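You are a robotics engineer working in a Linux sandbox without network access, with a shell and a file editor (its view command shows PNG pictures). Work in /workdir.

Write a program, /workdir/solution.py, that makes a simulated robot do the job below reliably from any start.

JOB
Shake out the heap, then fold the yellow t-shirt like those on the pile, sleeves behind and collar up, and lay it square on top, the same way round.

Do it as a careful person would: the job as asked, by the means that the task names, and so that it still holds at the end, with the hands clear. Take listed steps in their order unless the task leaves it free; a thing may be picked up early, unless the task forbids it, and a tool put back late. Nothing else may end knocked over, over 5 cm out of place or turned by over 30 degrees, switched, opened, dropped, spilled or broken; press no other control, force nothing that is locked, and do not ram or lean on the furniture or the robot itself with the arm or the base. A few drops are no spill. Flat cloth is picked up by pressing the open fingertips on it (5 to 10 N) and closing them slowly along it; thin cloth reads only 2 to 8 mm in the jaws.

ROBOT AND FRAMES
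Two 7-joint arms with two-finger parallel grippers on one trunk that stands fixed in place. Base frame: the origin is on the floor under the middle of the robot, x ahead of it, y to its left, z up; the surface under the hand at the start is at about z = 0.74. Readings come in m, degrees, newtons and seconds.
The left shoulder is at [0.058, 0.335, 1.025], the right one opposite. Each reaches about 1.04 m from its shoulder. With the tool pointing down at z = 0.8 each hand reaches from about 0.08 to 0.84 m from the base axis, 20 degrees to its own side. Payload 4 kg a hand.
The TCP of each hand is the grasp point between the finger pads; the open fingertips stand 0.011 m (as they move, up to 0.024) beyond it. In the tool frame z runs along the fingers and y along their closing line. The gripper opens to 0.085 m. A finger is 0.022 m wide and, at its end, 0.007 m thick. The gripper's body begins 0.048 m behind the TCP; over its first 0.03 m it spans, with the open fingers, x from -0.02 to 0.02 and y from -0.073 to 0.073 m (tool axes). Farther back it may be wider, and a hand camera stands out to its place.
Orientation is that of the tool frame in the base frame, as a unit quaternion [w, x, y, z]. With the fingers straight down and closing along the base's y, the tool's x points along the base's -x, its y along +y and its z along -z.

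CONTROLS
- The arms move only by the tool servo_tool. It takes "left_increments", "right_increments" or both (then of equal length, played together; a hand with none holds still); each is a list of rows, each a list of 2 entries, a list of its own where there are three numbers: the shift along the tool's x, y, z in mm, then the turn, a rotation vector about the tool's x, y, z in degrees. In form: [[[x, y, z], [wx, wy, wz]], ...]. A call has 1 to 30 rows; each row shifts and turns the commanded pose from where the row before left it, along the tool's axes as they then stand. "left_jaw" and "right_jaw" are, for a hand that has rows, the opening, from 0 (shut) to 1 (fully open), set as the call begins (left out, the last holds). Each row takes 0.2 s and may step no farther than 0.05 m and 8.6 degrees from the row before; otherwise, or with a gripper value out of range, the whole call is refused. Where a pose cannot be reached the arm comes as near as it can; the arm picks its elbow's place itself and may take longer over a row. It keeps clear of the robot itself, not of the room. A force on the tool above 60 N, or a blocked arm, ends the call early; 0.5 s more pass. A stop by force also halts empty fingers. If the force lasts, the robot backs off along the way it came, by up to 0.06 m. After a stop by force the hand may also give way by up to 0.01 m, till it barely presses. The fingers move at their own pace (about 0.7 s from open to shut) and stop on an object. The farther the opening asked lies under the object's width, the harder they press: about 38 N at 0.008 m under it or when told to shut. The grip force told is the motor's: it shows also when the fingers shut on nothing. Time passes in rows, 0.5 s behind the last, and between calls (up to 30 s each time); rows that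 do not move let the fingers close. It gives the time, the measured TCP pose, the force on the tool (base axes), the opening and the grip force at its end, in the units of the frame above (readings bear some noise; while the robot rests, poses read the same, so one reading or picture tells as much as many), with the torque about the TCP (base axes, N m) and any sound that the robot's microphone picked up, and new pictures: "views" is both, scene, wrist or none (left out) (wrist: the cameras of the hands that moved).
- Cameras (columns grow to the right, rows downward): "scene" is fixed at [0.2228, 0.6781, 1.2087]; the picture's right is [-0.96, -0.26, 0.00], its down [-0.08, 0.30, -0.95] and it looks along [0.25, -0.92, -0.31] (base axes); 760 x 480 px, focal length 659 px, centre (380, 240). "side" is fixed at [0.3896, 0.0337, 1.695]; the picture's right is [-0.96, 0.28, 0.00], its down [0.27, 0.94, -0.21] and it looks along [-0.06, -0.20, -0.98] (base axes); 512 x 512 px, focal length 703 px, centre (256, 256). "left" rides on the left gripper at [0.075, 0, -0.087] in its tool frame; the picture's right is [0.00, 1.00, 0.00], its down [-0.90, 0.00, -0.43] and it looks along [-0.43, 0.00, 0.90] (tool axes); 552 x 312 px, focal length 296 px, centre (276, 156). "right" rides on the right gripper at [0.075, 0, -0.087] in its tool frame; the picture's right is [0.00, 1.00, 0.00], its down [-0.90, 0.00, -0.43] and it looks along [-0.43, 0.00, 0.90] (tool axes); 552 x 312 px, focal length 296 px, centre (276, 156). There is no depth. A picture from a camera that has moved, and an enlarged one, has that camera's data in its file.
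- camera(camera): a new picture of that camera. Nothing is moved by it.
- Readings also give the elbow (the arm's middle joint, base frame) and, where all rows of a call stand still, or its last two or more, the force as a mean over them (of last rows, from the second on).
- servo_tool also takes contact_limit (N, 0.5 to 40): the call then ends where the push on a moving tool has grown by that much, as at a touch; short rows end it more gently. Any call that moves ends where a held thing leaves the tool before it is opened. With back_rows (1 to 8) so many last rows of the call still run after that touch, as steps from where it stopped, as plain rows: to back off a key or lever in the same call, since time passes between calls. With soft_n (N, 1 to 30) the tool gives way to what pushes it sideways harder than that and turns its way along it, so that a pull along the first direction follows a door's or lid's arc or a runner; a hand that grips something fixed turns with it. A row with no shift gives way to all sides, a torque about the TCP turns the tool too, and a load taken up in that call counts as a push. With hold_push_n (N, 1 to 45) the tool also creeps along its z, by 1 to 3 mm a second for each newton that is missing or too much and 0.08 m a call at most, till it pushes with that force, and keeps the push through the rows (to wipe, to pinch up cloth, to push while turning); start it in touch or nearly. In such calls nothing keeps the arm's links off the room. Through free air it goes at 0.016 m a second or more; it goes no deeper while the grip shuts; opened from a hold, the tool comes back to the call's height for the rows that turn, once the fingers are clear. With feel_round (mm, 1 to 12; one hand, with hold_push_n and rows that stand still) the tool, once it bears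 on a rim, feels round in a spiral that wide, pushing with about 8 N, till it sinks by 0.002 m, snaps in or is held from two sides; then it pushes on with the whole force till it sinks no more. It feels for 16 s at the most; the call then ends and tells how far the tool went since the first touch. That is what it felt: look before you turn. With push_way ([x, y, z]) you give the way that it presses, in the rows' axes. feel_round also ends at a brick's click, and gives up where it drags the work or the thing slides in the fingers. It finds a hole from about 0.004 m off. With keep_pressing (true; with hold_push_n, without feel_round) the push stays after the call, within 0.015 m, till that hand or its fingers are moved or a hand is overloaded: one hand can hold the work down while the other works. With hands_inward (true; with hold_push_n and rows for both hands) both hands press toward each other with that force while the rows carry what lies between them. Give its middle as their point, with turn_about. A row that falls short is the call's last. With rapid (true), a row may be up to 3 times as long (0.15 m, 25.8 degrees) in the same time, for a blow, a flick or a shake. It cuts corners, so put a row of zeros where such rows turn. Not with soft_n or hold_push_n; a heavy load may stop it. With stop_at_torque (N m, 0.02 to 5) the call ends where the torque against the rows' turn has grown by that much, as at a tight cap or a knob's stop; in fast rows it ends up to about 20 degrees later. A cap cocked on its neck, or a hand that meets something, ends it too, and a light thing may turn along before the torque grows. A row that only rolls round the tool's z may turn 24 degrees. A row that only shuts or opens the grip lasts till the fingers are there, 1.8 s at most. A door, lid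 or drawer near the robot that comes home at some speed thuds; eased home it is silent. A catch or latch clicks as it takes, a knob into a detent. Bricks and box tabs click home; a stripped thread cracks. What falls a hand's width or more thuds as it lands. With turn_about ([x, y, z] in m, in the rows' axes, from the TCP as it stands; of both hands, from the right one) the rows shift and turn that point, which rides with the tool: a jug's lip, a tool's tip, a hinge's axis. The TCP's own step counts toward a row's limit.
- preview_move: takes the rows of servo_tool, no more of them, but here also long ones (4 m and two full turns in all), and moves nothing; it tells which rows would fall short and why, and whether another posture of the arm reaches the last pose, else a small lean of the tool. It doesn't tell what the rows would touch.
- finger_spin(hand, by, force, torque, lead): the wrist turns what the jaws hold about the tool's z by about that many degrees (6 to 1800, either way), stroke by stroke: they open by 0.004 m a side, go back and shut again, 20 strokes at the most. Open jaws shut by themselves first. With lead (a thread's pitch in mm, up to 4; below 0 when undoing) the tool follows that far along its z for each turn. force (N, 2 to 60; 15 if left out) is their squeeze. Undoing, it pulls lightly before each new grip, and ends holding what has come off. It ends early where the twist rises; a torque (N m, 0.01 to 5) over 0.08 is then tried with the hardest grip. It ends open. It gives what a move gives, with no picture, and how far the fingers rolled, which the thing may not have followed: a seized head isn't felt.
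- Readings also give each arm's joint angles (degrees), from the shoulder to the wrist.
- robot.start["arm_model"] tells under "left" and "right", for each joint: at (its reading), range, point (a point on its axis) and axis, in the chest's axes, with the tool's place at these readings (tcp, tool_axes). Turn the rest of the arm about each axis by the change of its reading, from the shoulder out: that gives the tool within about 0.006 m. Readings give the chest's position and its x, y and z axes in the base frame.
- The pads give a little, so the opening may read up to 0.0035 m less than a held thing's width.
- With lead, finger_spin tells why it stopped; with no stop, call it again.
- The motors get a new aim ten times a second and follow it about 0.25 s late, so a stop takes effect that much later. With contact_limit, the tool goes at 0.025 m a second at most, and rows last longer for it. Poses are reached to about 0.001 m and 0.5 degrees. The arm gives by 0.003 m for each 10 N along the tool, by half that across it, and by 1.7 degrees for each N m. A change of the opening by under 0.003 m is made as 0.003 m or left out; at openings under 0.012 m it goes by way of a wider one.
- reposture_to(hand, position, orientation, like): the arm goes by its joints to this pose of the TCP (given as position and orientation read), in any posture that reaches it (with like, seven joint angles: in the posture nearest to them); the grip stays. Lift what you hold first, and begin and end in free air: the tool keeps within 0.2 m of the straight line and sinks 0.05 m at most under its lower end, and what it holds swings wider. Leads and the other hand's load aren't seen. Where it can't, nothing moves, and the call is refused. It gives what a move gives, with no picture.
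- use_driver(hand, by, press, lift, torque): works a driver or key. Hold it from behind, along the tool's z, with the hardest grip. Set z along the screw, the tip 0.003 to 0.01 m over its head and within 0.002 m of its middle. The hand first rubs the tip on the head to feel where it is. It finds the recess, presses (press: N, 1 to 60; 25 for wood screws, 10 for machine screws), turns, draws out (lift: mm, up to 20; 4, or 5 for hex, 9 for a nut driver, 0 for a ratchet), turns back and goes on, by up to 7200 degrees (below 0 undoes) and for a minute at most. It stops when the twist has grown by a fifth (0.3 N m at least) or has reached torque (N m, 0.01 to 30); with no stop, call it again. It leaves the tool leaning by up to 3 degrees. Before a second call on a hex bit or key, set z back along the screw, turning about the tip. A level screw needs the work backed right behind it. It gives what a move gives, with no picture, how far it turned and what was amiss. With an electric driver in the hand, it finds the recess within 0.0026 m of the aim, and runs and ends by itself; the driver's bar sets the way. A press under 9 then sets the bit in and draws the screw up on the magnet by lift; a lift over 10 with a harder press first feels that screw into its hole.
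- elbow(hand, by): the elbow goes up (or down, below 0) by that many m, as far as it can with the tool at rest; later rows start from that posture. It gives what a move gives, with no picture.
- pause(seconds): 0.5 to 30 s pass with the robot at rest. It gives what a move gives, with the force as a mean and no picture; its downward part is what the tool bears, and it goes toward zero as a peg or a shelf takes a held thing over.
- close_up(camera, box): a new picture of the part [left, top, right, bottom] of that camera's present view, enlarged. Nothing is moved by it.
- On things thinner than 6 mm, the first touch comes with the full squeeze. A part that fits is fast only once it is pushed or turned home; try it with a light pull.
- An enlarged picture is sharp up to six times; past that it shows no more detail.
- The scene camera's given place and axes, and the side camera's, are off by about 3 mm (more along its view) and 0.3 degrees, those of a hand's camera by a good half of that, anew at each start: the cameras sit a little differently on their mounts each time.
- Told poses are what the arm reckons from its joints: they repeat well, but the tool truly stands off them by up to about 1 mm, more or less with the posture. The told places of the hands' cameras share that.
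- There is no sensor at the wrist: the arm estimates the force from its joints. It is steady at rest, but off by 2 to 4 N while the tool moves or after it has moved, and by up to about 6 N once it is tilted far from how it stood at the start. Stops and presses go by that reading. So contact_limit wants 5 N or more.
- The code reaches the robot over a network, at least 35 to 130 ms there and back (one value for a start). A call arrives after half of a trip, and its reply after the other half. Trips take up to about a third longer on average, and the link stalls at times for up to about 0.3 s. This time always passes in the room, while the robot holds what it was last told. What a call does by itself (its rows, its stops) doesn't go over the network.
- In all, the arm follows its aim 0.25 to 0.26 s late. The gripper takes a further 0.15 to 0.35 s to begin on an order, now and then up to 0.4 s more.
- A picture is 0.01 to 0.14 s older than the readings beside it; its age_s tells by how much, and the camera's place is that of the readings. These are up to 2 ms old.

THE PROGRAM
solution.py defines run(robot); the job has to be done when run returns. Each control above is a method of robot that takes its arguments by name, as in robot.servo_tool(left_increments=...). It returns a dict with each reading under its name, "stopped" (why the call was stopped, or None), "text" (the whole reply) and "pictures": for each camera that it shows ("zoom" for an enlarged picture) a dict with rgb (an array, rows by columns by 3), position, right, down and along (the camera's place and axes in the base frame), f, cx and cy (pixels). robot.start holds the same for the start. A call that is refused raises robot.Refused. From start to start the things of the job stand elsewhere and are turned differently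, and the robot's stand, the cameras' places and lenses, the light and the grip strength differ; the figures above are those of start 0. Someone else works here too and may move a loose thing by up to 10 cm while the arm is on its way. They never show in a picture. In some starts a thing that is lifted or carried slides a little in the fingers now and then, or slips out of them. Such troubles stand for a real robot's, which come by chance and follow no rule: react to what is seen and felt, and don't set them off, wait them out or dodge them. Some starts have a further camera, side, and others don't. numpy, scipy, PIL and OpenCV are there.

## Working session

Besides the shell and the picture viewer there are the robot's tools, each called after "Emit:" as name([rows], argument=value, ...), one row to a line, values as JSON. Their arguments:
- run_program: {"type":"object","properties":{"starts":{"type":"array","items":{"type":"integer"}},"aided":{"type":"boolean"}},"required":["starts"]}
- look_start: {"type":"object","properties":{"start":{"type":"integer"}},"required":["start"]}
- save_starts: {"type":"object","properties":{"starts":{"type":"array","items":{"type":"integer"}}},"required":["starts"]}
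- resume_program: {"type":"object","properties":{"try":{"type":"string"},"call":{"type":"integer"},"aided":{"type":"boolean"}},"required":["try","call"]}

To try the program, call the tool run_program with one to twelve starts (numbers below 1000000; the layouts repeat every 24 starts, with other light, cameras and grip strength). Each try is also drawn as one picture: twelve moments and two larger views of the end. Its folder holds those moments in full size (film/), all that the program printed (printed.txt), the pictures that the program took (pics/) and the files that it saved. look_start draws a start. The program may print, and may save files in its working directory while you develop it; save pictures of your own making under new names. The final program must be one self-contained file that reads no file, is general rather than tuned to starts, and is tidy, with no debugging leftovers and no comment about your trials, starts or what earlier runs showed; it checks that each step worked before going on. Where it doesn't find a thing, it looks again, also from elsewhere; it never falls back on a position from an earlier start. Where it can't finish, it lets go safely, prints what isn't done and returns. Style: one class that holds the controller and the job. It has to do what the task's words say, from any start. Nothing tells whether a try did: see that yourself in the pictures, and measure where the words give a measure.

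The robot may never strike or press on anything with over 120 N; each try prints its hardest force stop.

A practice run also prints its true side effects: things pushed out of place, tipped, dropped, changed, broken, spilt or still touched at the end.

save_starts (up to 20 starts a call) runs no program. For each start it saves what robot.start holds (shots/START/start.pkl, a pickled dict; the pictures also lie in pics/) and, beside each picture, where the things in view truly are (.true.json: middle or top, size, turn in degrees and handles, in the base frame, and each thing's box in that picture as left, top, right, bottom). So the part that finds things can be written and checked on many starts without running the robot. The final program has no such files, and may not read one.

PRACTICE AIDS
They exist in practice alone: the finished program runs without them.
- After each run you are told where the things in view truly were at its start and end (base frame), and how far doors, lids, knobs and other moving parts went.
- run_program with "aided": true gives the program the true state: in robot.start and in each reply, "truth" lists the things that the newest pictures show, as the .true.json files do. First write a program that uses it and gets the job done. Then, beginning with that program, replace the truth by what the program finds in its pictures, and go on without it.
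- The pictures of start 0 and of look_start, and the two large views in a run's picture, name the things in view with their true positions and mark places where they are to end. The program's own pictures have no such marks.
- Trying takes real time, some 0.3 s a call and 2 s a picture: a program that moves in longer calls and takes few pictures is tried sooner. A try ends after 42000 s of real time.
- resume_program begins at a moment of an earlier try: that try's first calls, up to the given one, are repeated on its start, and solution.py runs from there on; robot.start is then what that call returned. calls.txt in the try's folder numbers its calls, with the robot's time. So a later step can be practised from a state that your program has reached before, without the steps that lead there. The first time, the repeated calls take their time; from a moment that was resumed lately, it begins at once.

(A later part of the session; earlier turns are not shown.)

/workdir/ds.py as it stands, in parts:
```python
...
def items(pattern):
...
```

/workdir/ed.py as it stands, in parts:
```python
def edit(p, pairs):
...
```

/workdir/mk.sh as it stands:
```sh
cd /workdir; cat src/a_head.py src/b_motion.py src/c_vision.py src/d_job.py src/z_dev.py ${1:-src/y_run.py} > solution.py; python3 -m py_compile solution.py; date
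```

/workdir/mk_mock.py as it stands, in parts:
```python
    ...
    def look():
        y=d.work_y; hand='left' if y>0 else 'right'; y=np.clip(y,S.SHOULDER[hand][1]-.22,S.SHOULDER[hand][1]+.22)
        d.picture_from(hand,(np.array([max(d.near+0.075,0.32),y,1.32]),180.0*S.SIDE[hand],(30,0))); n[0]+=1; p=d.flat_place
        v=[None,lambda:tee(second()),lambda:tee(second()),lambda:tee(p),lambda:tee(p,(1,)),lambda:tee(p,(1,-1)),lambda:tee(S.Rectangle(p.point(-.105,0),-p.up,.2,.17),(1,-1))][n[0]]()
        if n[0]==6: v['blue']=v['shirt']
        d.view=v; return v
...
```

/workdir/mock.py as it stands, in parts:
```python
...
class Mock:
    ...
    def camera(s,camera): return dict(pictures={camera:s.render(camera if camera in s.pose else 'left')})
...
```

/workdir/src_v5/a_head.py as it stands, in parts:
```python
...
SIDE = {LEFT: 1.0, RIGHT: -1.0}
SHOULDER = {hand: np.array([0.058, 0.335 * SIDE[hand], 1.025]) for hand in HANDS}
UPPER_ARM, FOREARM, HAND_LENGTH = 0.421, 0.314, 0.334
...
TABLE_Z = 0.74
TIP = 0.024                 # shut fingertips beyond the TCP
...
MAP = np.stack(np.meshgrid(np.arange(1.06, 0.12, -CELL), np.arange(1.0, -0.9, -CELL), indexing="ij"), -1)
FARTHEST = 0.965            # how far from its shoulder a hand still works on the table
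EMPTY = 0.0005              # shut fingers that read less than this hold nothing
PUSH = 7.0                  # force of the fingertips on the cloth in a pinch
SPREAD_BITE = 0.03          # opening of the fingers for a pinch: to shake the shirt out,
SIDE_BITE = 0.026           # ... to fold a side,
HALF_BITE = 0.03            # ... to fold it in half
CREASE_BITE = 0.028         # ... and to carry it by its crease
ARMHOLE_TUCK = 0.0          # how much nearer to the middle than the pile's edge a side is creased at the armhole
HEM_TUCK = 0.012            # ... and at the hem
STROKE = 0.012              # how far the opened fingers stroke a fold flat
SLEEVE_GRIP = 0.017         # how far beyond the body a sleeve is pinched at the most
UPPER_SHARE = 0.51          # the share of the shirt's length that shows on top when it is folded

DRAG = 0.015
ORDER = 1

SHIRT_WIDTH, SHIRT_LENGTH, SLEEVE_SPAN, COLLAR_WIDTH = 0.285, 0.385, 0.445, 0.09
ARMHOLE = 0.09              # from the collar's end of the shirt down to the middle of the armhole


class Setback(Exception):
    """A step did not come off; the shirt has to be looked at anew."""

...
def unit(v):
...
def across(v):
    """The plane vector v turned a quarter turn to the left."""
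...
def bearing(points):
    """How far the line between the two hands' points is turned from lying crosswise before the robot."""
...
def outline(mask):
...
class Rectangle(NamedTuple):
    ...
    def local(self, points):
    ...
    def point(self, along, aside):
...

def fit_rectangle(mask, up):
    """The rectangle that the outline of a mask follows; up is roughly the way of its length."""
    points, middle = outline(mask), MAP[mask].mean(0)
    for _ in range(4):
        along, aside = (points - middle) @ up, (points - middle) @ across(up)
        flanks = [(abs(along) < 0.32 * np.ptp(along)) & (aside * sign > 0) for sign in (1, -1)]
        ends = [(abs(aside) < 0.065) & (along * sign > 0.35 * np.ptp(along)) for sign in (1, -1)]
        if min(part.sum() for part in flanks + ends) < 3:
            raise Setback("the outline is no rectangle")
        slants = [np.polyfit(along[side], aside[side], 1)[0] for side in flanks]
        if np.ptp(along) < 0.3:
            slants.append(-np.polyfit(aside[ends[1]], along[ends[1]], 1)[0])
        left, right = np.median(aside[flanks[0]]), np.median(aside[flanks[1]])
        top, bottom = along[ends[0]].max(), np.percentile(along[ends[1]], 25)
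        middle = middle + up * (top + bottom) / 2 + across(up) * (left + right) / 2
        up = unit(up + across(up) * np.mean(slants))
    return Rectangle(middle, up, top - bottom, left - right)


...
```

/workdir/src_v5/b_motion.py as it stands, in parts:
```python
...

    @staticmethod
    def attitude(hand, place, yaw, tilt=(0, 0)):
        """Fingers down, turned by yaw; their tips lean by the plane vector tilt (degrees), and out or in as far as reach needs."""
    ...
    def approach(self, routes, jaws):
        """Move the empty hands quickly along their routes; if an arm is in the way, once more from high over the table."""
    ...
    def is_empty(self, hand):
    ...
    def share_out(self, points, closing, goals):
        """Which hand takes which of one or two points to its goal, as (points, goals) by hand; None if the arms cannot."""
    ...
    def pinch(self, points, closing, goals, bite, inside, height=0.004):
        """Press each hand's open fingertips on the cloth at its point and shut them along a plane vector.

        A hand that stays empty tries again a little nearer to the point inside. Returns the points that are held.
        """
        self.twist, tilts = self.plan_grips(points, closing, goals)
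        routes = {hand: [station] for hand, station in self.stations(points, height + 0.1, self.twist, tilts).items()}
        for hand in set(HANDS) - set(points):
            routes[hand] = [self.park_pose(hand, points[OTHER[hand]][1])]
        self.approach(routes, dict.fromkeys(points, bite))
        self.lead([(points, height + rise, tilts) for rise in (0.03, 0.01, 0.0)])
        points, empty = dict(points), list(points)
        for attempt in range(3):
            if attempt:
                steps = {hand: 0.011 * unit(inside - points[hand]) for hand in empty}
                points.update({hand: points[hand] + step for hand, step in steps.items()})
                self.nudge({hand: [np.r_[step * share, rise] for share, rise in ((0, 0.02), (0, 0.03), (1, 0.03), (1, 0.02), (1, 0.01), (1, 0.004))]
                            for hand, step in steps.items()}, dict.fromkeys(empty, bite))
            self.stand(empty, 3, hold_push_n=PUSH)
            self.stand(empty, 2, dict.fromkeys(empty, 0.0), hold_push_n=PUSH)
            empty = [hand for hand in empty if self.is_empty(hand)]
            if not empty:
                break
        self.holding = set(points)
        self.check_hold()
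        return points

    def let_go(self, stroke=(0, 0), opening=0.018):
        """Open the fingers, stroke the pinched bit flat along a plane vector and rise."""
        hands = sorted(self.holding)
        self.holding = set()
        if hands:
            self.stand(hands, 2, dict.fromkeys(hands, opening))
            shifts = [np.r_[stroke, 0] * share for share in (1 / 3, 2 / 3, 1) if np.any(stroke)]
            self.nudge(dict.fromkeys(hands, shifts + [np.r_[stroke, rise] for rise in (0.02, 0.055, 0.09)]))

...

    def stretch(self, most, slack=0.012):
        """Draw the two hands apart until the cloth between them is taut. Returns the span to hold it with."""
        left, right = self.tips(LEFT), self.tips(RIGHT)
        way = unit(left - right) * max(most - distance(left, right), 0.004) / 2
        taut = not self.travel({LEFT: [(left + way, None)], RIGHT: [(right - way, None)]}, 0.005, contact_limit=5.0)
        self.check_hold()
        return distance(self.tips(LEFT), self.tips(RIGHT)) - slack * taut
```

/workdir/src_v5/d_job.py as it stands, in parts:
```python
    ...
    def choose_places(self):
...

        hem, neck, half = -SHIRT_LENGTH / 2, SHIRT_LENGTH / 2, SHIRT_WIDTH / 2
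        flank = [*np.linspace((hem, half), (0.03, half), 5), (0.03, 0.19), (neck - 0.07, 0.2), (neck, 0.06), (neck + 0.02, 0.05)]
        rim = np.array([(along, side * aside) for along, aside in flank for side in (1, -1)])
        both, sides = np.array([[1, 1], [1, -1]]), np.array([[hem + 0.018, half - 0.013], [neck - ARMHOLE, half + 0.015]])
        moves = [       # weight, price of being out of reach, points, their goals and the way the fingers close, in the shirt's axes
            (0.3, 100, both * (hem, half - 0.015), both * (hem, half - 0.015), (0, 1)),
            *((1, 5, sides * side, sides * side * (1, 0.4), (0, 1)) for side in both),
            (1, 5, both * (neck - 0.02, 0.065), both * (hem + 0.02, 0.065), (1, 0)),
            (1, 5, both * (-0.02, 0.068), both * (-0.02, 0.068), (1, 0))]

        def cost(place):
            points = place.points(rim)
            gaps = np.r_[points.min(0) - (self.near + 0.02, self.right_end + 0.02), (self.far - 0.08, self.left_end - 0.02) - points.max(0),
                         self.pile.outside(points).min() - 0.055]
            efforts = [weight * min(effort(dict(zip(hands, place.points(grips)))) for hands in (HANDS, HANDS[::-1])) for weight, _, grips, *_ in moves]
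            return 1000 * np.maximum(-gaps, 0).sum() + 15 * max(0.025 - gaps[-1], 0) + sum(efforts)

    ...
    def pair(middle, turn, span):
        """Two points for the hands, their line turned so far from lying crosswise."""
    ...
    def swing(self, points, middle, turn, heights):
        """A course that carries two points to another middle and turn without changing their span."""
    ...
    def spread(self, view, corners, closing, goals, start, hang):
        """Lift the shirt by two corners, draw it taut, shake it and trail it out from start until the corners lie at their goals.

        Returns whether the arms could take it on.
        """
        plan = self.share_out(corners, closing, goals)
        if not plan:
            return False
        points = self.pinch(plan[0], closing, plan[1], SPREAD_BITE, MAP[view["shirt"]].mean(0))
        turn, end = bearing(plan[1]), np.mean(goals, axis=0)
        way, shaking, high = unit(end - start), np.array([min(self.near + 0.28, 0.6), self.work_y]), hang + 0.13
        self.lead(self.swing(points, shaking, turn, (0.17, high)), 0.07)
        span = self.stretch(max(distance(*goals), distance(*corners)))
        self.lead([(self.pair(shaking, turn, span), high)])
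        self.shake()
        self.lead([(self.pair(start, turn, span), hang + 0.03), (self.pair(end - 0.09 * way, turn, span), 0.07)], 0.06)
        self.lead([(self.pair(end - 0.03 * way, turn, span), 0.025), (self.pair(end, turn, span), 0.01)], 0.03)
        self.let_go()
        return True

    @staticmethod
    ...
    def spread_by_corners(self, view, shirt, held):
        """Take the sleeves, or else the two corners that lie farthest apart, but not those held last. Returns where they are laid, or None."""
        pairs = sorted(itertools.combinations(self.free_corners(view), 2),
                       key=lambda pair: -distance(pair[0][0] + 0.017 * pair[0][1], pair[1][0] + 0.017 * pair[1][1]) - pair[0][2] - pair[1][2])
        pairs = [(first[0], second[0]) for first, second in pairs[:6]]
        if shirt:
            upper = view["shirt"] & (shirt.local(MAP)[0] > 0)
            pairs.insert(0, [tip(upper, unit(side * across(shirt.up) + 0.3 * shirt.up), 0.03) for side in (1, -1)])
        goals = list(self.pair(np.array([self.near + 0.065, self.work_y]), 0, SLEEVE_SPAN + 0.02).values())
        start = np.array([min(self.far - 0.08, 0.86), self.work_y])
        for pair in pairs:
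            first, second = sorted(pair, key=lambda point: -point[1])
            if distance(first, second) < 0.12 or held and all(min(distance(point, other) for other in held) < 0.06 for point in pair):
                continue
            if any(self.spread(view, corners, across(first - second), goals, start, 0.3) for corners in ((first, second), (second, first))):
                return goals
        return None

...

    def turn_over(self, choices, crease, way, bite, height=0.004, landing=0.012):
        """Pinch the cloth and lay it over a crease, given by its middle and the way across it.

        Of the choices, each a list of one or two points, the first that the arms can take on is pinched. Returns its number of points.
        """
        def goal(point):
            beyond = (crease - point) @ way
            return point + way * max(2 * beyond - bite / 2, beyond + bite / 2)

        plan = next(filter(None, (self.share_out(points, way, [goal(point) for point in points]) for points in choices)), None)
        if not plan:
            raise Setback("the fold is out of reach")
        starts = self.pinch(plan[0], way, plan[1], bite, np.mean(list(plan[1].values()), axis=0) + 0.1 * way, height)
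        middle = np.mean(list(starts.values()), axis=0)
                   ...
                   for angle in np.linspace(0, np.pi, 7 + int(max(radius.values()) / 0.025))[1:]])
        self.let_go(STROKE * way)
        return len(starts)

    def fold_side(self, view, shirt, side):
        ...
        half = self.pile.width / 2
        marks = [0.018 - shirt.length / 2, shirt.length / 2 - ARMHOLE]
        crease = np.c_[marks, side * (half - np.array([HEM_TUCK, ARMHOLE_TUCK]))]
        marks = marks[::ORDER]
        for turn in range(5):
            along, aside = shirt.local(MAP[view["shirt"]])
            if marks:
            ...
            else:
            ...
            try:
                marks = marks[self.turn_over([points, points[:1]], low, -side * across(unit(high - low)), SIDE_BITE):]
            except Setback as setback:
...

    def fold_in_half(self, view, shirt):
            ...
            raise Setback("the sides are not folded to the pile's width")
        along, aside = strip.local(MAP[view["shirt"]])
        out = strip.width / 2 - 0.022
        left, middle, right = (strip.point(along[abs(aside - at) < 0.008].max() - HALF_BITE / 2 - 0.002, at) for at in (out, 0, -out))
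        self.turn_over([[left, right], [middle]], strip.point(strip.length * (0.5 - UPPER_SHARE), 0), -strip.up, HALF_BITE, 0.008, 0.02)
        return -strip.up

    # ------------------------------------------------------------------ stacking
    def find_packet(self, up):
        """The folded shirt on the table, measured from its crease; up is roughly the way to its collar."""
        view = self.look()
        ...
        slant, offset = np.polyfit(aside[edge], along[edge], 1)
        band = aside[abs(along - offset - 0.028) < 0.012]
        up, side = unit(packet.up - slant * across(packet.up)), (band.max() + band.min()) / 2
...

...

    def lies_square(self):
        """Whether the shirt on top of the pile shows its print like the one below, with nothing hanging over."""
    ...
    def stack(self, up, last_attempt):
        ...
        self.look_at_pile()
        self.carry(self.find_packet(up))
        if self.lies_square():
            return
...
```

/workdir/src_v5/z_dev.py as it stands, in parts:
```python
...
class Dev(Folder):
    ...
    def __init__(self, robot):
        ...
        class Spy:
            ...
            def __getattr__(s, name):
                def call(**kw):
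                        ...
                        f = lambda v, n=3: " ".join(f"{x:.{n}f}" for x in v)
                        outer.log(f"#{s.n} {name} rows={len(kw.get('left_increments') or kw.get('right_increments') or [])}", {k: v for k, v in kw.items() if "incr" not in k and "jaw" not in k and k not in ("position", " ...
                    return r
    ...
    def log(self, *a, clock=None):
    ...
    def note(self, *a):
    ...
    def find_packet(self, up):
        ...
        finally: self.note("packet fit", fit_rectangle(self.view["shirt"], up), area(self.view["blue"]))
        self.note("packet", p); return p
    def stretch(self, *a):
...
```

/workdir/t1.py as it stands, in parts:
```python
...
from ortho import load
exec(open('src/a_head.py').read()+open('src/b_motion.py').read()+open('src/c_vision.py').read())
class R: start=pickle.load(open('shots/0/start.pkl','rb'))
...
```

```bash
cd /workdir && python3 sw.py '014_*'; sed -n '67,73p;84,92p' runs/014_start11/log.txt | cut -c1-520; echo; sed -n '67,82p' runs/014_start19/log.txt | cut -c1-620; echo; sed -n '82,92p' runs/014_start17/log.txt | cut -c1-300;  python3 mm.py 200 's[0-9]' 8 014_start17
```

```text
014_start0    68/ 68  72/ 73  74/ 77  73/ 79  75/ 84 {, SLEEVE_GRIP: 0.045}
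014_start1    71/ 58  70/ 71  75/ 74  75/ 74  78/ 77 {, STROKE: 0.025}
014_start10   71/ 76  73/ 83  70/ 81  70/ 80  74/ 77 {, STROKE: 0.025, ARMHOLE_TUCK: 0.004}
014_start11   65/ 68  72/ 76  76/ 77  78/ 74  85/ 59 {}
014_start14   62/ 71  68/ 82  72/ 94  75/ 90  76/ 68 {, STROKE: 0.025}
014_start15   68/ 69  72/ 77  72/ 78  73/ 78  74/ 82 {, ARMHOLE_TUCK: 0.004}
014_start17   65/ 75  73/ 77  74/ 77  75/ 77  75/ 81 {attempts: 2, reject_once: 1}
014_start19   67/ 57  67/ 66  72/ 68  71/ 69  75/ 71 {, STROKE: 0.025, ARMHOLE_TUCK: 0.004}
014_start22   61/ 75  65/ 77  72/ 75  75/ 70  77/ 71 {, STROKE: 0.025}
014_start5    75/ 50  77/ 70  79/ 87  82/ 91  82/ 97 {}
014_start7    67/ 70  70/ 74  70/ 73  74/ 71  76/ 70 {, ARMHOLE_TUCK: 0.004}
014_start9    63/ 78  61/ 84  60/ 84  61/ 85  68/ 93 {attempts: 2, STROKE: 0.025, reject_once: 1}
014_start9    58/ 74  65/ 79  70/ 82  75/ 80  75/ 80 {attempts: 2, STROKE: 0.025, reject_once: 1}
[ 3502 121.5] #51 servo_tool rows=7 {'rapid': True} | l 0.5092 0.2992 0.9310 E 0.26 0.12 1.33 F 1.3 -0.3 -0.6 w 26.3 | r 0.3128 0.0706 0.9106 E 0.17 -0.15 1.39 F -1.1 0.1 0.7 w 26.0 ODD {'right hand out of reach, approached as far as the arm can': 'row 6 (row 6: the arm would meet the other arm; short by 0.0'}
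[ 3527 128.2] #52 reposture_to rows=0 {'hand': 'left'} 
[ 3541 132.4] #53 reposture_to rows=0 {'hand': 'right'} 
[ 3552 135.3] #54 servo_tool rows=7 {'rapid': True} | l 0.5402 0.3290 0.8677 E 0.30 0.38 1.37 F -0.3 1.1 0.5 w 26.3 | r 0.2986 0.1938 0.8689 E 0.30 -0.10 1.29 F -1.1 -1.2 0.3 w 26.0 
[ 3593 137.4] #55 servo_tool rows=4 {} | l 0.5401 0.3292 0.7678 E 0.35 0.38 1.32 F 0.7 0.4 -0.3 w 26.3 | r 0.2966 0.1939 0.7679 E 0.31 -0.07 1.24 F -0.5 0.4 0.7 w 26.0 
[ 3635 138.6] #56 servo_tool rows=3 {'hold_push_n': 7.0} | l 0.5408 0.3288 0.7652 E 0.35 0.38 1.32 F -1.5 0.2 8.2 w 26.9 | r 0.2971 0.1944 0.7662 E 0.31 -0.07 1.24 F -1.1 -1.5 6.8 w 26.0 
[ 3905 144.3] #57 servo_tool rows=2 {'hold_push_n': 7.0} | l 0.5419 0.3287 0.7655 E 0.35 0.38 1.32 F -1.2 0.3 8.2 w 3.1 | r 0.2968 0.1955 0.7674 E 0.31 -0.07 1.24 F -0.2 -0.3 7.2 w 3.6 
[ 4234 159.3] #65 servo_tool rows=4 {} | l 0.3003 0.0599 0.7681 E 0.20 0.15 1.38 F -0.2 2.7 3.0 w 30.5 | r 0.3775 -0.0331 0.7690 E 0.31 -0.20 1.34 F -1.3 -0.5 5.9 w 30.8 
[ 4275 160.5] #66 servo_tool rows=3 {'hold_push_n': 7.0} | l 0.3006 0.0595 0.7673 E 0.20 0.14 1.38 F 0.4 3.0 5.8 w 30.5 | r 0.3772 -0.0332 0.7689 E 0.31 -0.20 1.34 F -1.0 -0.9 6.7 w 30.8 
[ 4337 162.2] #67 servo_tool rows=2 {'hold_push_n': 7.0} | l 0.3011 0.0601 0.7676 E 0.20 0.14 1.37 F 1.1 3.6 6.4 w 0.0 | r 0.3785 -0.0319 0.7694 E 0.31 -0.20 1.34 F 0.6 0.0 7.6 w 2.5 
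[ 4391 164.0] #68 servo_tool rows=6 {} | l 0.3100 0.0655 0.7700 E 0.21 0.16 1.38 F -0.2 1.5 1.4 w 30.0 
[ 4426 165.1] #69 servo_tool rows=3 {'hold_push_n': 7.0} | l 0.3108 0.0652 0.7684 E 0.21 0.16 1.38 F -0.9 1.6 5.1 w 30.0 
[ 4633 170.9] #70 servo_tool rows=2 {'hold_push_n': 7.0} | l 0.3118 0.0647 0.7688 E 0.21 0.15 1.38 F -0.8 2.4 6.8 w 1.1 
[ 4633 170.9] NOTE held [0.0025, 0.0011] RETRY
[ 4819 176.4] #71 servo_tool rows=24 {} | l 0.5543 0.2659 0.7786 E 0.34 0.46 1.31 F -1.4 1.4 -1.1 w 0.0 | r 0.6344 0.1764 0.7768 E 0.40 -0.11 1.14 F -1.6 0.1 3.5 w 2.5 
[ 4819 176.4] PRINT Beginning anew: the cloth is not in the fingers

[ 2989 128.9] #51 servo_tool rows=7 {'rapid': True} | l 0.6692 0.3985 0.8774 E 0.39 0.28 1.28 F -1.5 -0.9 1.1 w 25.9 | r 0.4342 0.2613 0.8622 E 0.28 -0.02 1.20 F -0.5 0.4 0.7 w 25.9 ODD {'left hand out of reach, approached as far as the arm can': 'row 7 (row 7: the arm would meet the other arm; short by 0.0'}
[ 3038 131.2] #52 servo_tool rows=5 {} | l 0.6779 0.4045 0.7689 E 0.43 0.26 1.21 F -0.3 -0.5 0.7 w 25.9 | r 0.4336 0.2642 0.7680 E 0.29 -0.00 1.16 F 1.5 -0.5 2.2 w 25.9 
[ 3096 132.5] #53 servo_tool rows=3 {'hold_push_n': 7.0} | l 0.6785 0.4047 0.7664 E 0.43 0.26 1.21 F -2.2 -0.2 6.1 w 25.9 | r 0.4340 0.2645 0.7674 E 0.29 -0.00 1.16 F 0.6 -1.4 6.4 w 26.4 
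[ 3420 138.3] #54 servo_tool rows=2 {'hold_push_n': 7.0} | l 0.6795 0.4030 0.7669 E 0.43 0.26 1.21 F -0.5 -1.1 6.4 w 3.5 | r 0.4351 0.2645 0.7676 E 0.29 -0.00 1.16 F 0.0 -1.4 7.4 w 7.2 
[ 3420 138.3] NOTE held [0.0035, 0.0072] 
[ 3616 141.2] #55 servo_tool rows=8 {} | l 0.6931 0.3832 0.8062 E 0.42 0.28 1.23 F -1.2 -1.0 0.3 w 3.5 | r 0.4437 0.2472 0.8095 E 0.29 -0.02 1.19 F -0.3 1.0 0.7 w 3.2 ODD {'right hand out of reach, approached as far as the arm can': 'row 3 (row 3: the arm would meet the other arm; short by 0.0'}
[ 3616 141.2] PRINT Looking at the side anew: a move was cut short
[ 3677 142.6] #56 servo_tool rows=2 {} | l 0.6931 0.3832 0.8062 E 0.42 0.28 1.23 F -1.0 -1.1 0.3 w 17.6 | r 0.4437 0.2473 0.8095 E 0.29 -0.02 1.19 F -0.4 1.0 0.7 w 18.4 
[ 3681 143.6] #57 servo_tool rows=3 {} | l 0.6932 0.3839 0.8268 E 0.42 0.28 1.24 F -0.4 -0.6 0.3 w 17.6 | r 0.4431 0.2477 0.8246 E 0.29 -0.02 1.19 F -1.3 -0.4 1.9 w 18.4 ODD {'right hand out of reach, approached as far as the arm can': 'row 1 (row 1: the arm would meet the other arm; short by 0.0'}
[ 3689 146.4] #58 servo_tool rows=7 {'rapid': True} | l 0.4238 0.1600 1.3406 E 0.05 0.31 1.45 F -0.4 -0.5 1.1 w 85.1 | r 0.3589 -0.3395 1.0843 E 0.05 -0.34 1.45 F -0.5 -0.1 1.7 w 84.8 
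[ 3693 147.2] #59 servo_tool rows=1 {'views': 'wrist'} | l 0.4241 0.1599 1.3404 E 0.05 0.31 1.45 F -0.1 -0.3 0.9 w 85.1 
[ 3696 147.2] TRUTH 5 {'centre': [0.588, 0.221, 0.746], 'top_z': 0.77, 'own_corners': [[0.679, 0.431, 0.742], [0.766, 0.296, 0.768], [0.539, 0.103, 0.758], [0.465, 0.272, 0.741]], 'lies_open': 0.7, 'neck': [0.461, 0.096, 0.742]}
[ 3696 147.2] PINCH {'l': ([0.674, 0.412], 0, 0), 'r': ([0.434, 0.265], 0, 0)}
[ 3707 151.5] #61 servo_tool rows=7 {'rapid': True} | l 0.6649 0.4025 0.8849 E 0.39 0.28 1.29 F -0.1 -0.7 0.9 w 25.9 | r 0.4339 0.2647 0.8691 E 0.28 -0.02 1.21 F -0.4 0.3 0.2 w 25.6 ODD {'left hand out of reach, approached as far as the arm can': 'row 7 (row 7: the arm would meet the other arm; short by 0.0'}
[ 3713 153.2] #62 servo_tool rows=3 {} | l 0.6647 0.4022 1.0048 E 0.37 0.27 1.30 F -0.4 -0.9 2.0 w 84.8 
[ 3720 155.4] #63 servo_tool rows=3 {} | r 0.4343 0.2647 0.8890 E 0.27 -0.02 1.21 F -0.2 0.0 2.2 w 85.1 ODD {'right hand out of reach, approached as far as the arm can': 'row 1 (row 1: the arm would meet the other arm; short by 0.0'}

[ 3744 151.8] #63 servo_tool rows=3 {'hold_push_n': 7.0} | l 0.3227 0.1200 0.7678 E 0.23 0.18 1.38 F -1.0 1.3 7.9 w 30.0 | r 0.4058 0.0350 0.7683 E 0.28 -0.11 1.31 F 0.7 1.0 7.5 w 30.8 
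[ 3983 157.7] #64 servo_tool rows=2 {'hold_push_n': 7.0} | l 0.3230 0.1196 0.7685 E 0.23 0.18 1.38 F 0.9 1.2 6.9 w 0.8 | r 0.4059 0.0355 0.7689 E 0.28 -0.11 1.31 F -0.3 1.4 7.8 w 0.0 
[ 4036 159.5] #65 servo_tool rows=6 {} | r 0.4109 0.0429 0.7699 E 0.29 -0.11 1.30 F -0.4 -1.2 2.0 w 30.0 
[ 4070 160.8] #66 servo_tool rows=3 {'hold_push_n': 7.0} | r 0.4114 0.0436 0.7687 E 0.29 -0.11 1.30 F -0.3 -2.1 5.7 w 30.0 
[ 4116 162.2] #67 servo_tool rows=2 {'hold_push_n': 7.0} | r 0.4123 0.0452 0.7692 E 0.29 -0.11 1.30 F 0.5 0.1 7.1 w 2.8 
[ 4116 162.2] NOTE held [0.0028, 0.0008] RETRY
[ 4293 167.7] #68 servo_tool rows=24 {} | l 0.5507 0.3705 0.7772 E 0.30 0.51 1.31 F -1.1 0.8 -1.1 w 0.8 | r 0.6291 0.2735 0.7754 E 0.37 -0.06 1.13 F 0.9 -0.7 2.2 w 2.8 
[ 4344 169.1] #69 servo_tool rows=2 {} | l 0.5503 0.3700 0.7781 E 0.30 0.51 1.31 F -1.2 1.0 -0.7 w 17.6 | r 0.6293 0.2741 0.7769 E 0.36 -0.06 1.13 F 0.3 -0.5 3.0 w 17.9 
[ 4402 171.8] #70 servo_tool rows=6 {} | l 0.5593 0.3794 0.8675 E 0.26 0.51 1.35 F 0.5 -1.2 0.2 w 17.6 | r 0.6373 0.2818 0.8610 E 0.35 -0.07 1.17 F 0.4 -1.2 -0.3 w 17.9 
[ 4411 175.1] #71 servo_tool rows=6 {'rapid': True} | l 0.3619 0.3327 1.0805 E 0.05 0.34 1.45 F 0.1 -0.8 1.7 w 85.1 | r 0.4499 -0.1793 1.1692 E 0.06 -0.33 1.45 F 0.1 2.0 -1.6 w 84.8 
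[ 4414 176.0] #72 servo_tool rows=1 {'views': 'wrist'} | r 0.4501 -0.1793 1.1690 E 0.06 -0.33 1.45 F 0.9 2.4 -1.1 w 85.1 
```

View /workdir/v/m.png

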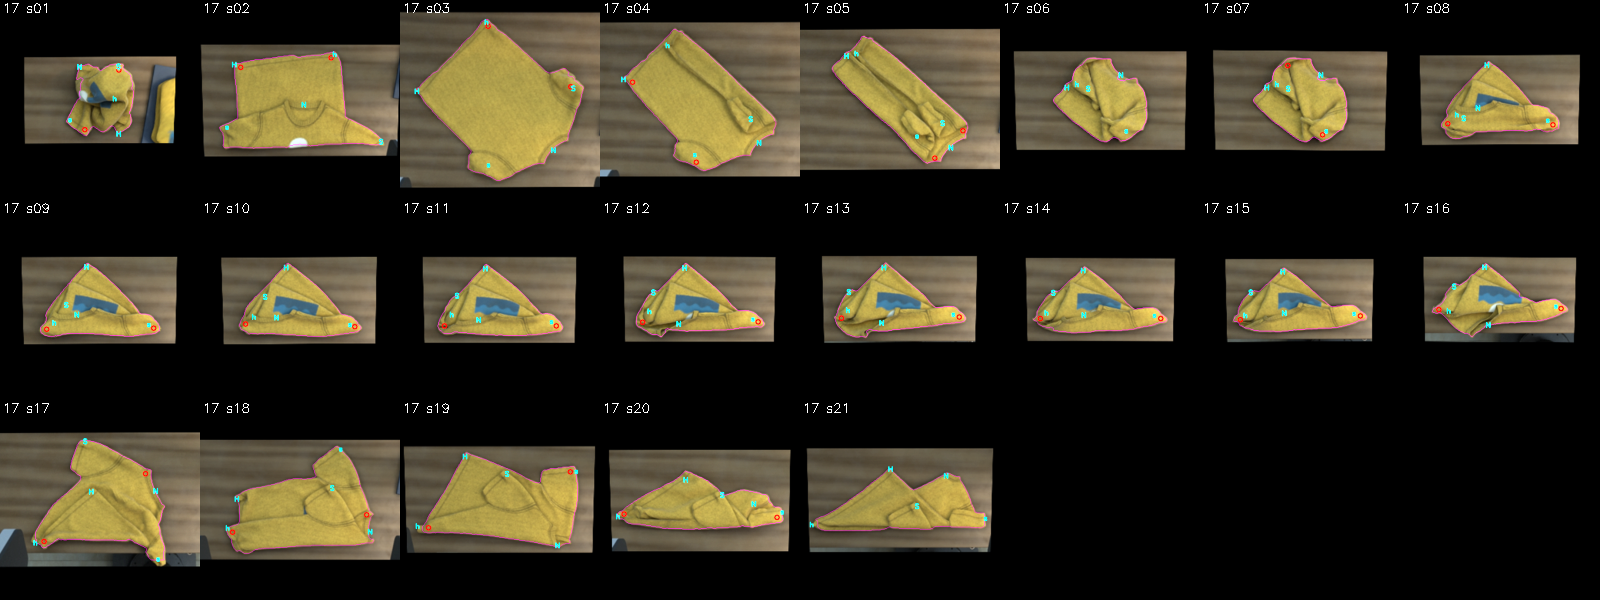

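```bash
cd /workdir && python3 - <<'E'
import glob,re
for d in sorted(glob.glob('runs/01[234]_*')):
    out=[]
    try: L=open(d+'/log.txt').read().splitlines()
    except: continue
    for l in L:
        if 'NOTE held' in l: out.append('/'.join(f'{float(x)*1000:.1f}' for x in re.findall(r'0\.\d+',l.split('held')[1]))+('R' if 'RETRY' in l else ''))
        for k,s in (('NOTE flat','|F|'),('NOTE side','s'),('NOTE packet R','|P|'),('PRINT','!')):
            if k in l: out.append(s)
    print(d[5:].replace('start','').ljust(7),' '.join(out)[:200])
E
```

```text
012_12  
012_13  |F|
012_16  |F|
012_18  |F| s s
012_2   |F|
012_21  |F| s s
012_3   |F|
012_4   |F| s s
012_6   |F| s s
012_8   |F|
013_0   3.6/3.6 3.6/3.2 |F| 1.6/2.3 3.6 s 5.9/2.0 s 4.0/1.6 |P| 5.2/5.9
013_1   4.0/3.6 2.9/3.2 |F| 2.9/3.2 4.0 s 6.1/2.9 s 2.5/2.9 |P| 7.2/4.0 ! 6.5/4.3 !
013_10  4.1/4.1 4.1/4.3 2.7/4.3 4.3/4.9 3.5/2.4 |F| 6.5/4.3 s 1.9/4.9 s 4.9/4.3R |P| 6.7/6.7
013_11  3.9/3.6 4.5/3.1 |F| 2.5/3.1 s 3.6/2.0 s 3.6/1.7 |P| 6.7/4.8 ! 5.9/3.6 !
013_14  4.3/1.9 2.9/3.6 |F| 3.6 3.6 s 4.1 3.1 s 2.4/1.7 |P| 5.5/6.0 ! 5.3/4.8 |P| 6.7/4.8
013_15  3.2/3.6 3.2/3.6 4.0/4.4 4.0/4.0 3.6/3.6 |F| 2.4/4.4 s 2.8/3.2 s 4.8/4.0R |P| 4.0/2.4 ! 4.8/2.4 !
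013_17  3.9/3.6 2.5/2.8 |F| 3.1/2.0 s 3.9/2.0 s 2.0/2.8 |P| 4.5/3.6
013_19  4.5/3.5 3.5/4.0 |F| 3.5/4.0 s ! 4.0 3.2 2.4 s 1.9/4.5R |P| 6.1/4.0
013_22  3.6/4.3 3.6/3.2 |F| 7.2/4.0 s 4.3/3.2 s 4.3/2.0 |P| 6.8/4.9 ! 5.2/5.9 !
013_5   4.4/3.6 2.7/3.6 |F| 4.0/2.3 s 3.6/3.2 s 1.7/2.3 |P| 4.4 ! !
013_7   3.2/3.2 3.6/4.4 3.6/4.4 4.0/2.9 3.6/2.0 4.0/4.0 2.9/4.4 |F| 4.0/3.2 s 4.4/3.6 s 3.6/2.3 |P| 6.8/6.8 ! 7.2/2.3 |P| 6.4/3.6
013_9   3.9 3.1/3.9 3.6/3.9 3.1/3.1 3.1/3.9 3.9/3.6 3.9/3.6 3.9/3.6 4.7/3.6 3.1/3.6 2.3/2.9 ! 4.4/3.6 2.9/3.6 4.4/3.6 3.9/3.6 4.4/3.9 3.6/2.3
014_0   4.0/4.0 4.0/3.6 |F| 4.0/3.6 s 3.2/4.3 s 3.6/4.0R |P| 5.2/3.6
014_1   4.0/3.2 2.5/3.6 |F| 2.5/2.9 s 4.7/4.0 s 1.1/3.6R |P| 6.1/6.5
014_10  4.1/3.5 4.1/4.1 |F| 6.5/4.3 s 2.7/6.7 s 1.6/3.5R |P| 6.7/6.5
014_11  3.9/3.9 3.1/3.6 |F| 2.5/3.6 s 3.1/3.6 s 2.5/1.1R !
014_14  4.1/1.9 2.9/3.6 |F| 2.9/3.6 s 2.9 0.7 s 1.9/2.9R |P| 6.7/3.1
014_15  3.2/2.8 4.0/3.2 |F| 2.8/3.2 s 3.6/5.6 s 3.6/2.4R |P| 7.2/2.4
014_17  3.9/3.1 3.6/3.6 |F| 3.1/3.9 s 2.8/4.8 s 2.8/0.8R ! 4.8/5.3 5.9/4.5 3.9/6.4 5.3/6.4 5.9/6.4 5.3/7.3 3.6/5.9 4.5/6.4 5.9/6.4 3.6/4.5 3.9/3.1 3.6/2.8 3.9/3.6 ! 3.1/4.5
014_19  3.5/4.5 3.2/3.2 |F| 4.0/6.1 s 3.5/7.2 ! 4.8/3.5 s !
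014_22  4.0/4.0 4.3/3.6 |F| 4.0/3.6 s 2.0/3.6 s 1.6/4.0R |P| 6.8/3.6
014_5   4.0/2.3 3.6/2.7 |F| 5.3/4.4 s 2.7/0.8 s 3.6/3.6R |P| 4.8/4.8
014_7   3.6/4.0 4.0/3.2 |F| 3.6/3.6 s 3.2/3.6 s !
014_9   4.4/3.9 2.9/4.4 |F| 2.3/3.9 s 3.1/6.0 s 0.8/2.9R |P| 6.8/4.7 3.6 ! 4.7/4.4 4.7/3.6 4.4/3.9 2.9/3.9 |F| 4.4/1.6 s 3.9/3.6 s 2.1/2.1 |P| 3.9/3.9
```

```bash
cd /workdir && python3 - <<'E'
import pickle,cv2,numpy as np,glob
print(sorted(glob.glob('runs/014_start0/pics/*.png')))
ims=[]
for r in ('014_start0','014_start22'):
    f=sorted(glob.glob(f'runs/{r}/pics/*right.png'))
    for g in f[2:4]:
        i=cv2.imread(g); ims.append(cv2.resize(i[30:280,130:430],None,fx=2.4,fy=2.4,interpolation=cv2.INTER_CUBIC))
cv2.imwrite('v/m.png',np.vstack([np.hstack(ims[:2]),np.hstack(ims[2:])]))
E
```

```text
['runs/014_start0/pics/000_left.png', 'runs/014_start0/pics/000_right.png', 'runs/014_start0/pics/000_scene.png', 'runs/014_start0/pics/000_side.png', 'runs/014_start0/pics/005_left.png', 'runs/014_start0/pics/005_right.png', 'runs/014_start0/pics/007_right.png', 'runs/014_start0/pics/010_right.png', 'runs/014_start0/pics/012_left.png', 'runs/014_start0/pics/014_zoom.png', 'runs/014_start0/pics/033_left.png', 'runs/014_start0/pics/034_zoom.png', 'runs/014_start0/pics/053_left.png', 'runs/014_start0/pics/054_zoom.png', 'runs/014_start0/pics/067_left.png', 'runs/014_start0/pics/068_zoom.png', 'runs/014_start0/pics/080_left.png', 'runs/014_start0/pics/081_zoom.png', 'runs/014_start0/pics/096_right.png', 'runs/014_start0/pics/098_left.png', 'runs/014_start0/pics/099_zoom.png', 'runs/014_start0/pics/112_right.png', 'runs/014_start0/pics/113_zoom.png']
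```

View /workdir/v/m.png

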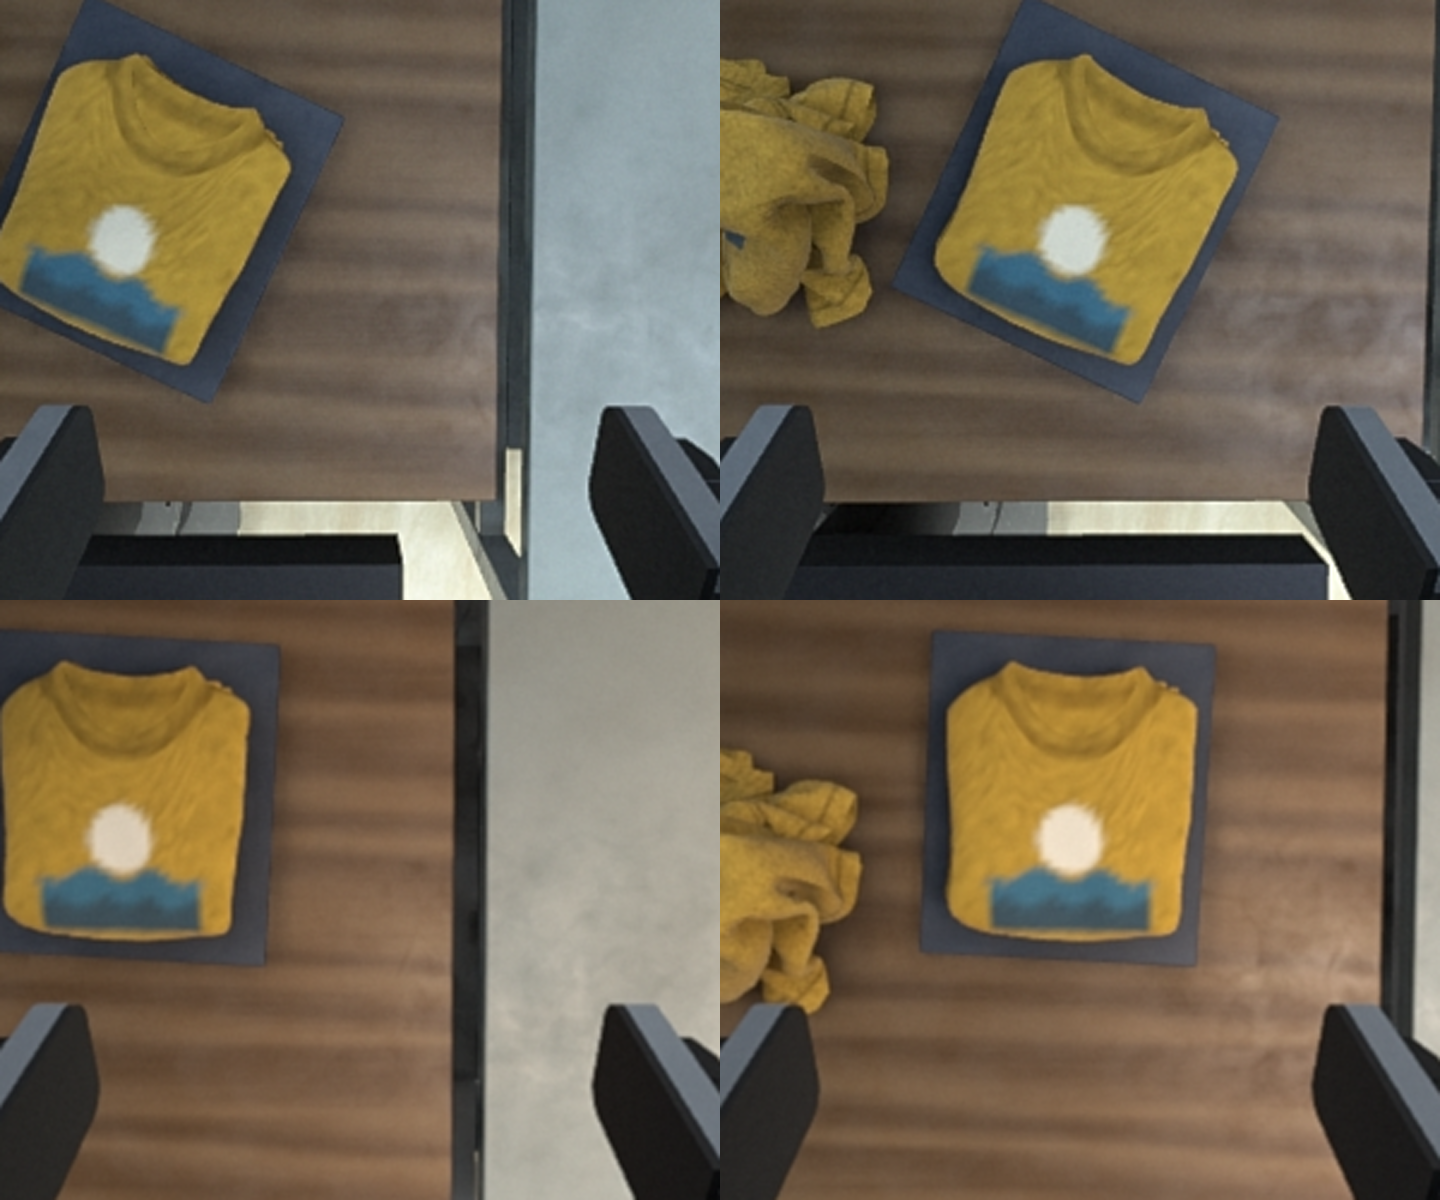

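```bash
cd /workdir && cat ed.py && python3 - <<'E'
from ed import edit
edit('src/a_head.py',[(("EMPTY = 0.0005","SHIRT_WIDTH, SHIRT_LENGTH"),'''EMPTY = 0.0005              # shut fingers that read less than this hold nothing
THIN = 0.0013               # ... and less than this, no more than an edge
PUSH = 7.0                  # force of the fingertips on the cloth in a pinch
SPREAD_BITE = 0.03          # opening of the fingers for a pinch: to shake the shirt out,
SIDE_BITE = 0.026           # ... to fold a side,
HALF_BITE = 0.03            # ... to fold it in half,
CREASE_BITE = 0.028         # ... to carry it by its crease
STACK_BITE = 0.04           # ... and to carry it by all layers of its shoulders
INSET = 0.008               # how far inside an edge the outer fingertip stands to pinch several layers
HEM_ALLOWANCE = 0.004       # how far beyond the pile's edge a side is creased at the hem
ARMHOLE_ALLOWANCE = 0.012   # ... and at the armhole
SIDE_STROKE = 0.012         # how far the opened fingers stroke a folded side flat
HALF_STROKE = 0.05          # ... and the shoulders
SLEEVE_GRIP = 0.017         # how far beyond the body a sleeve is pinched at the most
UPPER_SHARE = 0.515         # the share of the shirt's length that shows on top when it is folded
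DRAG = 0.015                # how far the folded shirt is drawn along as it is laid on the pile

HALF_LANDING = 0.014
BY_SHOULDERS = 1

''')])
edit('src/b_motion.py',[
('''            empty = [hand for hand in empty if self.is_empty(hand)]
''','''            empty = [hand for hand in empty if self.reading[hand + "_width"] < THIN]
'''),
('''        self.approach(routes, dict.fromkeys(points, bite))
''','''        self.approach(routes, dict.fromkeys(points, bite))
        if len(points) == 2:
            self.raise_elbows()
'''),
('''    @staticmethod
    def park_pose(''','''    def raise_elbows(self):
        """Bring an elbow that has sagged toward the other arm back up over its own."""
        for hand in HANDS:
            position, rotation = self.aim[hand]
            wrist = position + rotation.apply([0, 0, TIP - HAND_LENGTH])
            outward = SIDE[hand] * across(unit((wrist - SHOULDER[hand])[:2]))
            if (self.reading[hand + "_elbow"] - SHOULDER[hand])[:2] @ outward < -0.07:
                with contextlib.suppress(self.robot.Refused):
                    self.reading = self.robot.elbow(hand=hand, by=0.1)

    @staticmethod
    def park_pose('''),
('''            shifts = [np.r_[stroke, 0] * share for share in (1 / 3, 2 / 3, 1) if np.any(stroke)]
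''','''            shifts = list(np.linspace(np.zeros(3), np.r_[stroke, 0], 2 + int(np.linalg.norm(stroke) / 0.008))[1:])
'''),
])
edit('src/d_job.py',[
('''            (1, 5, both * (neck - 0.02, 0.065), both * (hem + 0.02, 0.065), (1, 0)),
            (1, 5, both * (-0.02, 0.068), both * (-0.02, 0.068), (1, 0))]''','''            (1, 5, both * (neck - 0.04, 0.068), both * (hem, 0.068), (1, 0)),
            (1, 5, both * (hem + 0.04, 0.068), both * (hem + 0.04, 0.068), (1, 0))]'''),
('''        Returns whether the arms could take it on.
''','''        Returns where the corners are laid, or None if the arms cannot take it on.
'''),
('''        if not plan:
            return False
''','''        if not plan:
            return None
'''),
('''        self.let_go()
        return True
''','''        self.let_go()
        return list(self.pair(end, turn, span).values())
'''),
('''            if any(self.spread(view, corners, across(first - second), goals, start, 0.3) for corners in ((first, second), (second, first))):
                return goals
''','''            for corners in ((first, second), (second, first)):
                if laid := self.spread(view, corners, across(first - second), goals, start, 0.3):
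                    return laid
'''),
('def turn_over(self, choices, crease, way, bite, height=0.004, landing=0.012):','def turn_over(self, choices, crease, way, bite, stroke, height=0.004, landing=0.012):'),
('[goal(point) for point in points]) for points in choices','[goal(point) + stroke * way for point in points]) for points in choices'),
('self.let_go(STROKE * way)','self.let_go(stroke * way)'),
('''side * (half - np.array([HEM_TUCK, ARMHOLE_TUCK]))]
        marks = marks[::ORDER]
''','''side * (half + np.array([HEM_ALLOWANCE, ARMHOLE_ALLOWANCE]))]
'''),
('-side * across(unit(high - low)), SIDE_BITE):]','-side * across(unit(high - low)), SIDE_BITE, SIDE_STROKE):]'),
(("        along, aside = strip.local(MAP[view","        return -strip.up"),'''        out = strip.width / 2 - 0.02
        left, middle, right = (strip.point(end_of(view["shirt"], strip, at) - INSET - HALF_BITE / 2, at) for at in (out, 0, -out))
        crease = strip.point(strip.length * (0.5 - UPPER_SHARE), 0)
        self.turn_over([[left, right], [middle]], crease, -strip.up, HALF_BITE, HALF_STROKE, 0.008, HALF_LANDING)
'''),
('''        """The folded shirt on the table, measured from its crease; up is roughly the way to its collar."""''',
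 '''        """The folded shirt on the table, as its view and its rectangle from the crease up; up is roughly the way to its collar."""'''),
(("        band = aside[abs(along - offset - 0.028)","    def lies_square"),'''        up = unit(packet.up - slant * across(packet.up))
        packet = packet._replace(middle=packet.point(offset, 0) + up * packet.length / 2, up=up)
        along, aside = packet.local(outline(view["shirt"]))
        flanks = [np.median(aside[(abs(along) < 0.07) & (side * aside > 0)]) for side in (1, -1)]
        return view, packet._replace(middle=packet.point(0, np.mean(flanks)), width=np.ptp(flanks))

    def carry(self, packet, along, bite):
        """Lift the folded shirt by both sides, so far along it, and lay it on the pile, its hanging end first. Returns whether the arms could."""
        end, level = np.sign(along), self.pile_top - TABLE_Z
        grips = np.array([(along, side * (packet.width / 2 - 0.018)) for side in (1, -1)])
        plan = self.share_out(packet.points(grips), packet.up, self.pile.points(grips))
        if not plan:
            return False
        points = self.pinch(plan[0], packet.up, plan[1], bite, packet.middle, 0.01)

        def over_pile(short):
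            return {hand: self.pile.point(*packet.local(point - end * (short + bite / 4) * packet.up)) for hand, point in points.items()}

        hang = packet.length / 2 + abs(along)
        high, start = hang + level + 0.045, over_pile(hang + DRAG)
        lifted = {hand: point - along * packet.up for hand, point in points.items()}
        self.lead([(lifted, high)])
        self.lead(self.swing(lifted, np.mean(list(start.values()), axis=0), bearing(start), (high, high)))
        self.lead([(start, level + hang + 0.01), (over_pile(0.03), level + 0.055), (over_pile(0), level + 0.032), (over_pile(0), level + 0.018)], 0.025)
        self.let_go(opening=bite - 0.004)
        return True

'''),
('''        self.carry(self.find_packet(up))
''','''        view, packet = self.find_packet(up)
        shoulders = min(packet.length / 2 - 0.02, *(end_of(view["shirt"], packet, side * (packet.width / 2 - 0.018)) for side in (1, -1)))
        if not (BY_SHOULDERS and self.carry(packet, shoulders - INSET - STACK_BITE / 2, STACK_BITE) or self.carry(packet, (CREASE_BITE - packet.length) / 2, CREASE_BITE)):
            raise Setback("the pile is out of reach")
'''),
])
edit('src/a_head.py',[('''def fit_rectangle(''','''def end_of(mask, frame, aside):
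    """How far along a frame a mask reaches under the whole width of a finger that stands so far aside."""
    along, offset = frame.local(MAP[mask])
    return min(along[abs(offset - aside - shift) < 0.003].max() for shift in (-0.008, 0, 0.008))


def fit_rectangle(''')])
edit('src/z_dev.py',[('self.note("packet", p); return p','self.note("packet", p[1]); return p'),
('''    def stretch(''','''    def snap(self, name):
        try:
            r = self.robot.camera(camera="scene"); self.j = getattr(self, "j", 0) + 1
            cv2.imwrite(f"c{self.j}_{name}.jpg", r["pictures"]["scene"]["rgb"][..., ::-1])
        except Exception as e: self.log("snap failed", e)
    def lead(self, *a):
        import sys
        super().lead(*a)
        if sys._getframe(1).f_code.co_name == "carry" and self.V.get("snap", 1): self.snap("carry")
    def stretch('''),
('''for h in HANDS if h + "_increments" in kw]''','''for h in HANDS if h + "_increments" in kw or name == "elbow"]''')])
E
grep -n "def \|elbow" mock.py | head -40; sed -i 's/lambda:tee(p,(1,-1)),lambda:tee(S.Rect/lambda:tee(p,(1,-1)),lambda:tee(S.Rect/' mk_mock.py
```

```text
def edit(p, pairs):
    s=open(p).read()
    for a,b in pairs:
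        if isinstance(a,tuple):
            i=s.index(a[0]); j=s.index(a[1],i) if a[1] else len(s); s=s[:i]+b+s[j:]
        else:
            assert s.count(a)==1,(p,a,s.count(a)); s=s.replace(a,b)
    open(p,'w').write(s)
8:    def __init__(s, pics):
12:    def render(s,h):
20:    def reply(s,hs=()):
25:    def servo_tool(s,**k):
41:    def reposture_to(s,hand,position,orientation,like):
43:    def camera(s,camera): return dict(pictures={camera:s.render(camera if camera in s.pose else 'left')})
44:    def close_up(s,camera,box): return dict(pictures={'zoom':s.render(camera)})
45:    def pause(s,seconds): return s.reply()
```

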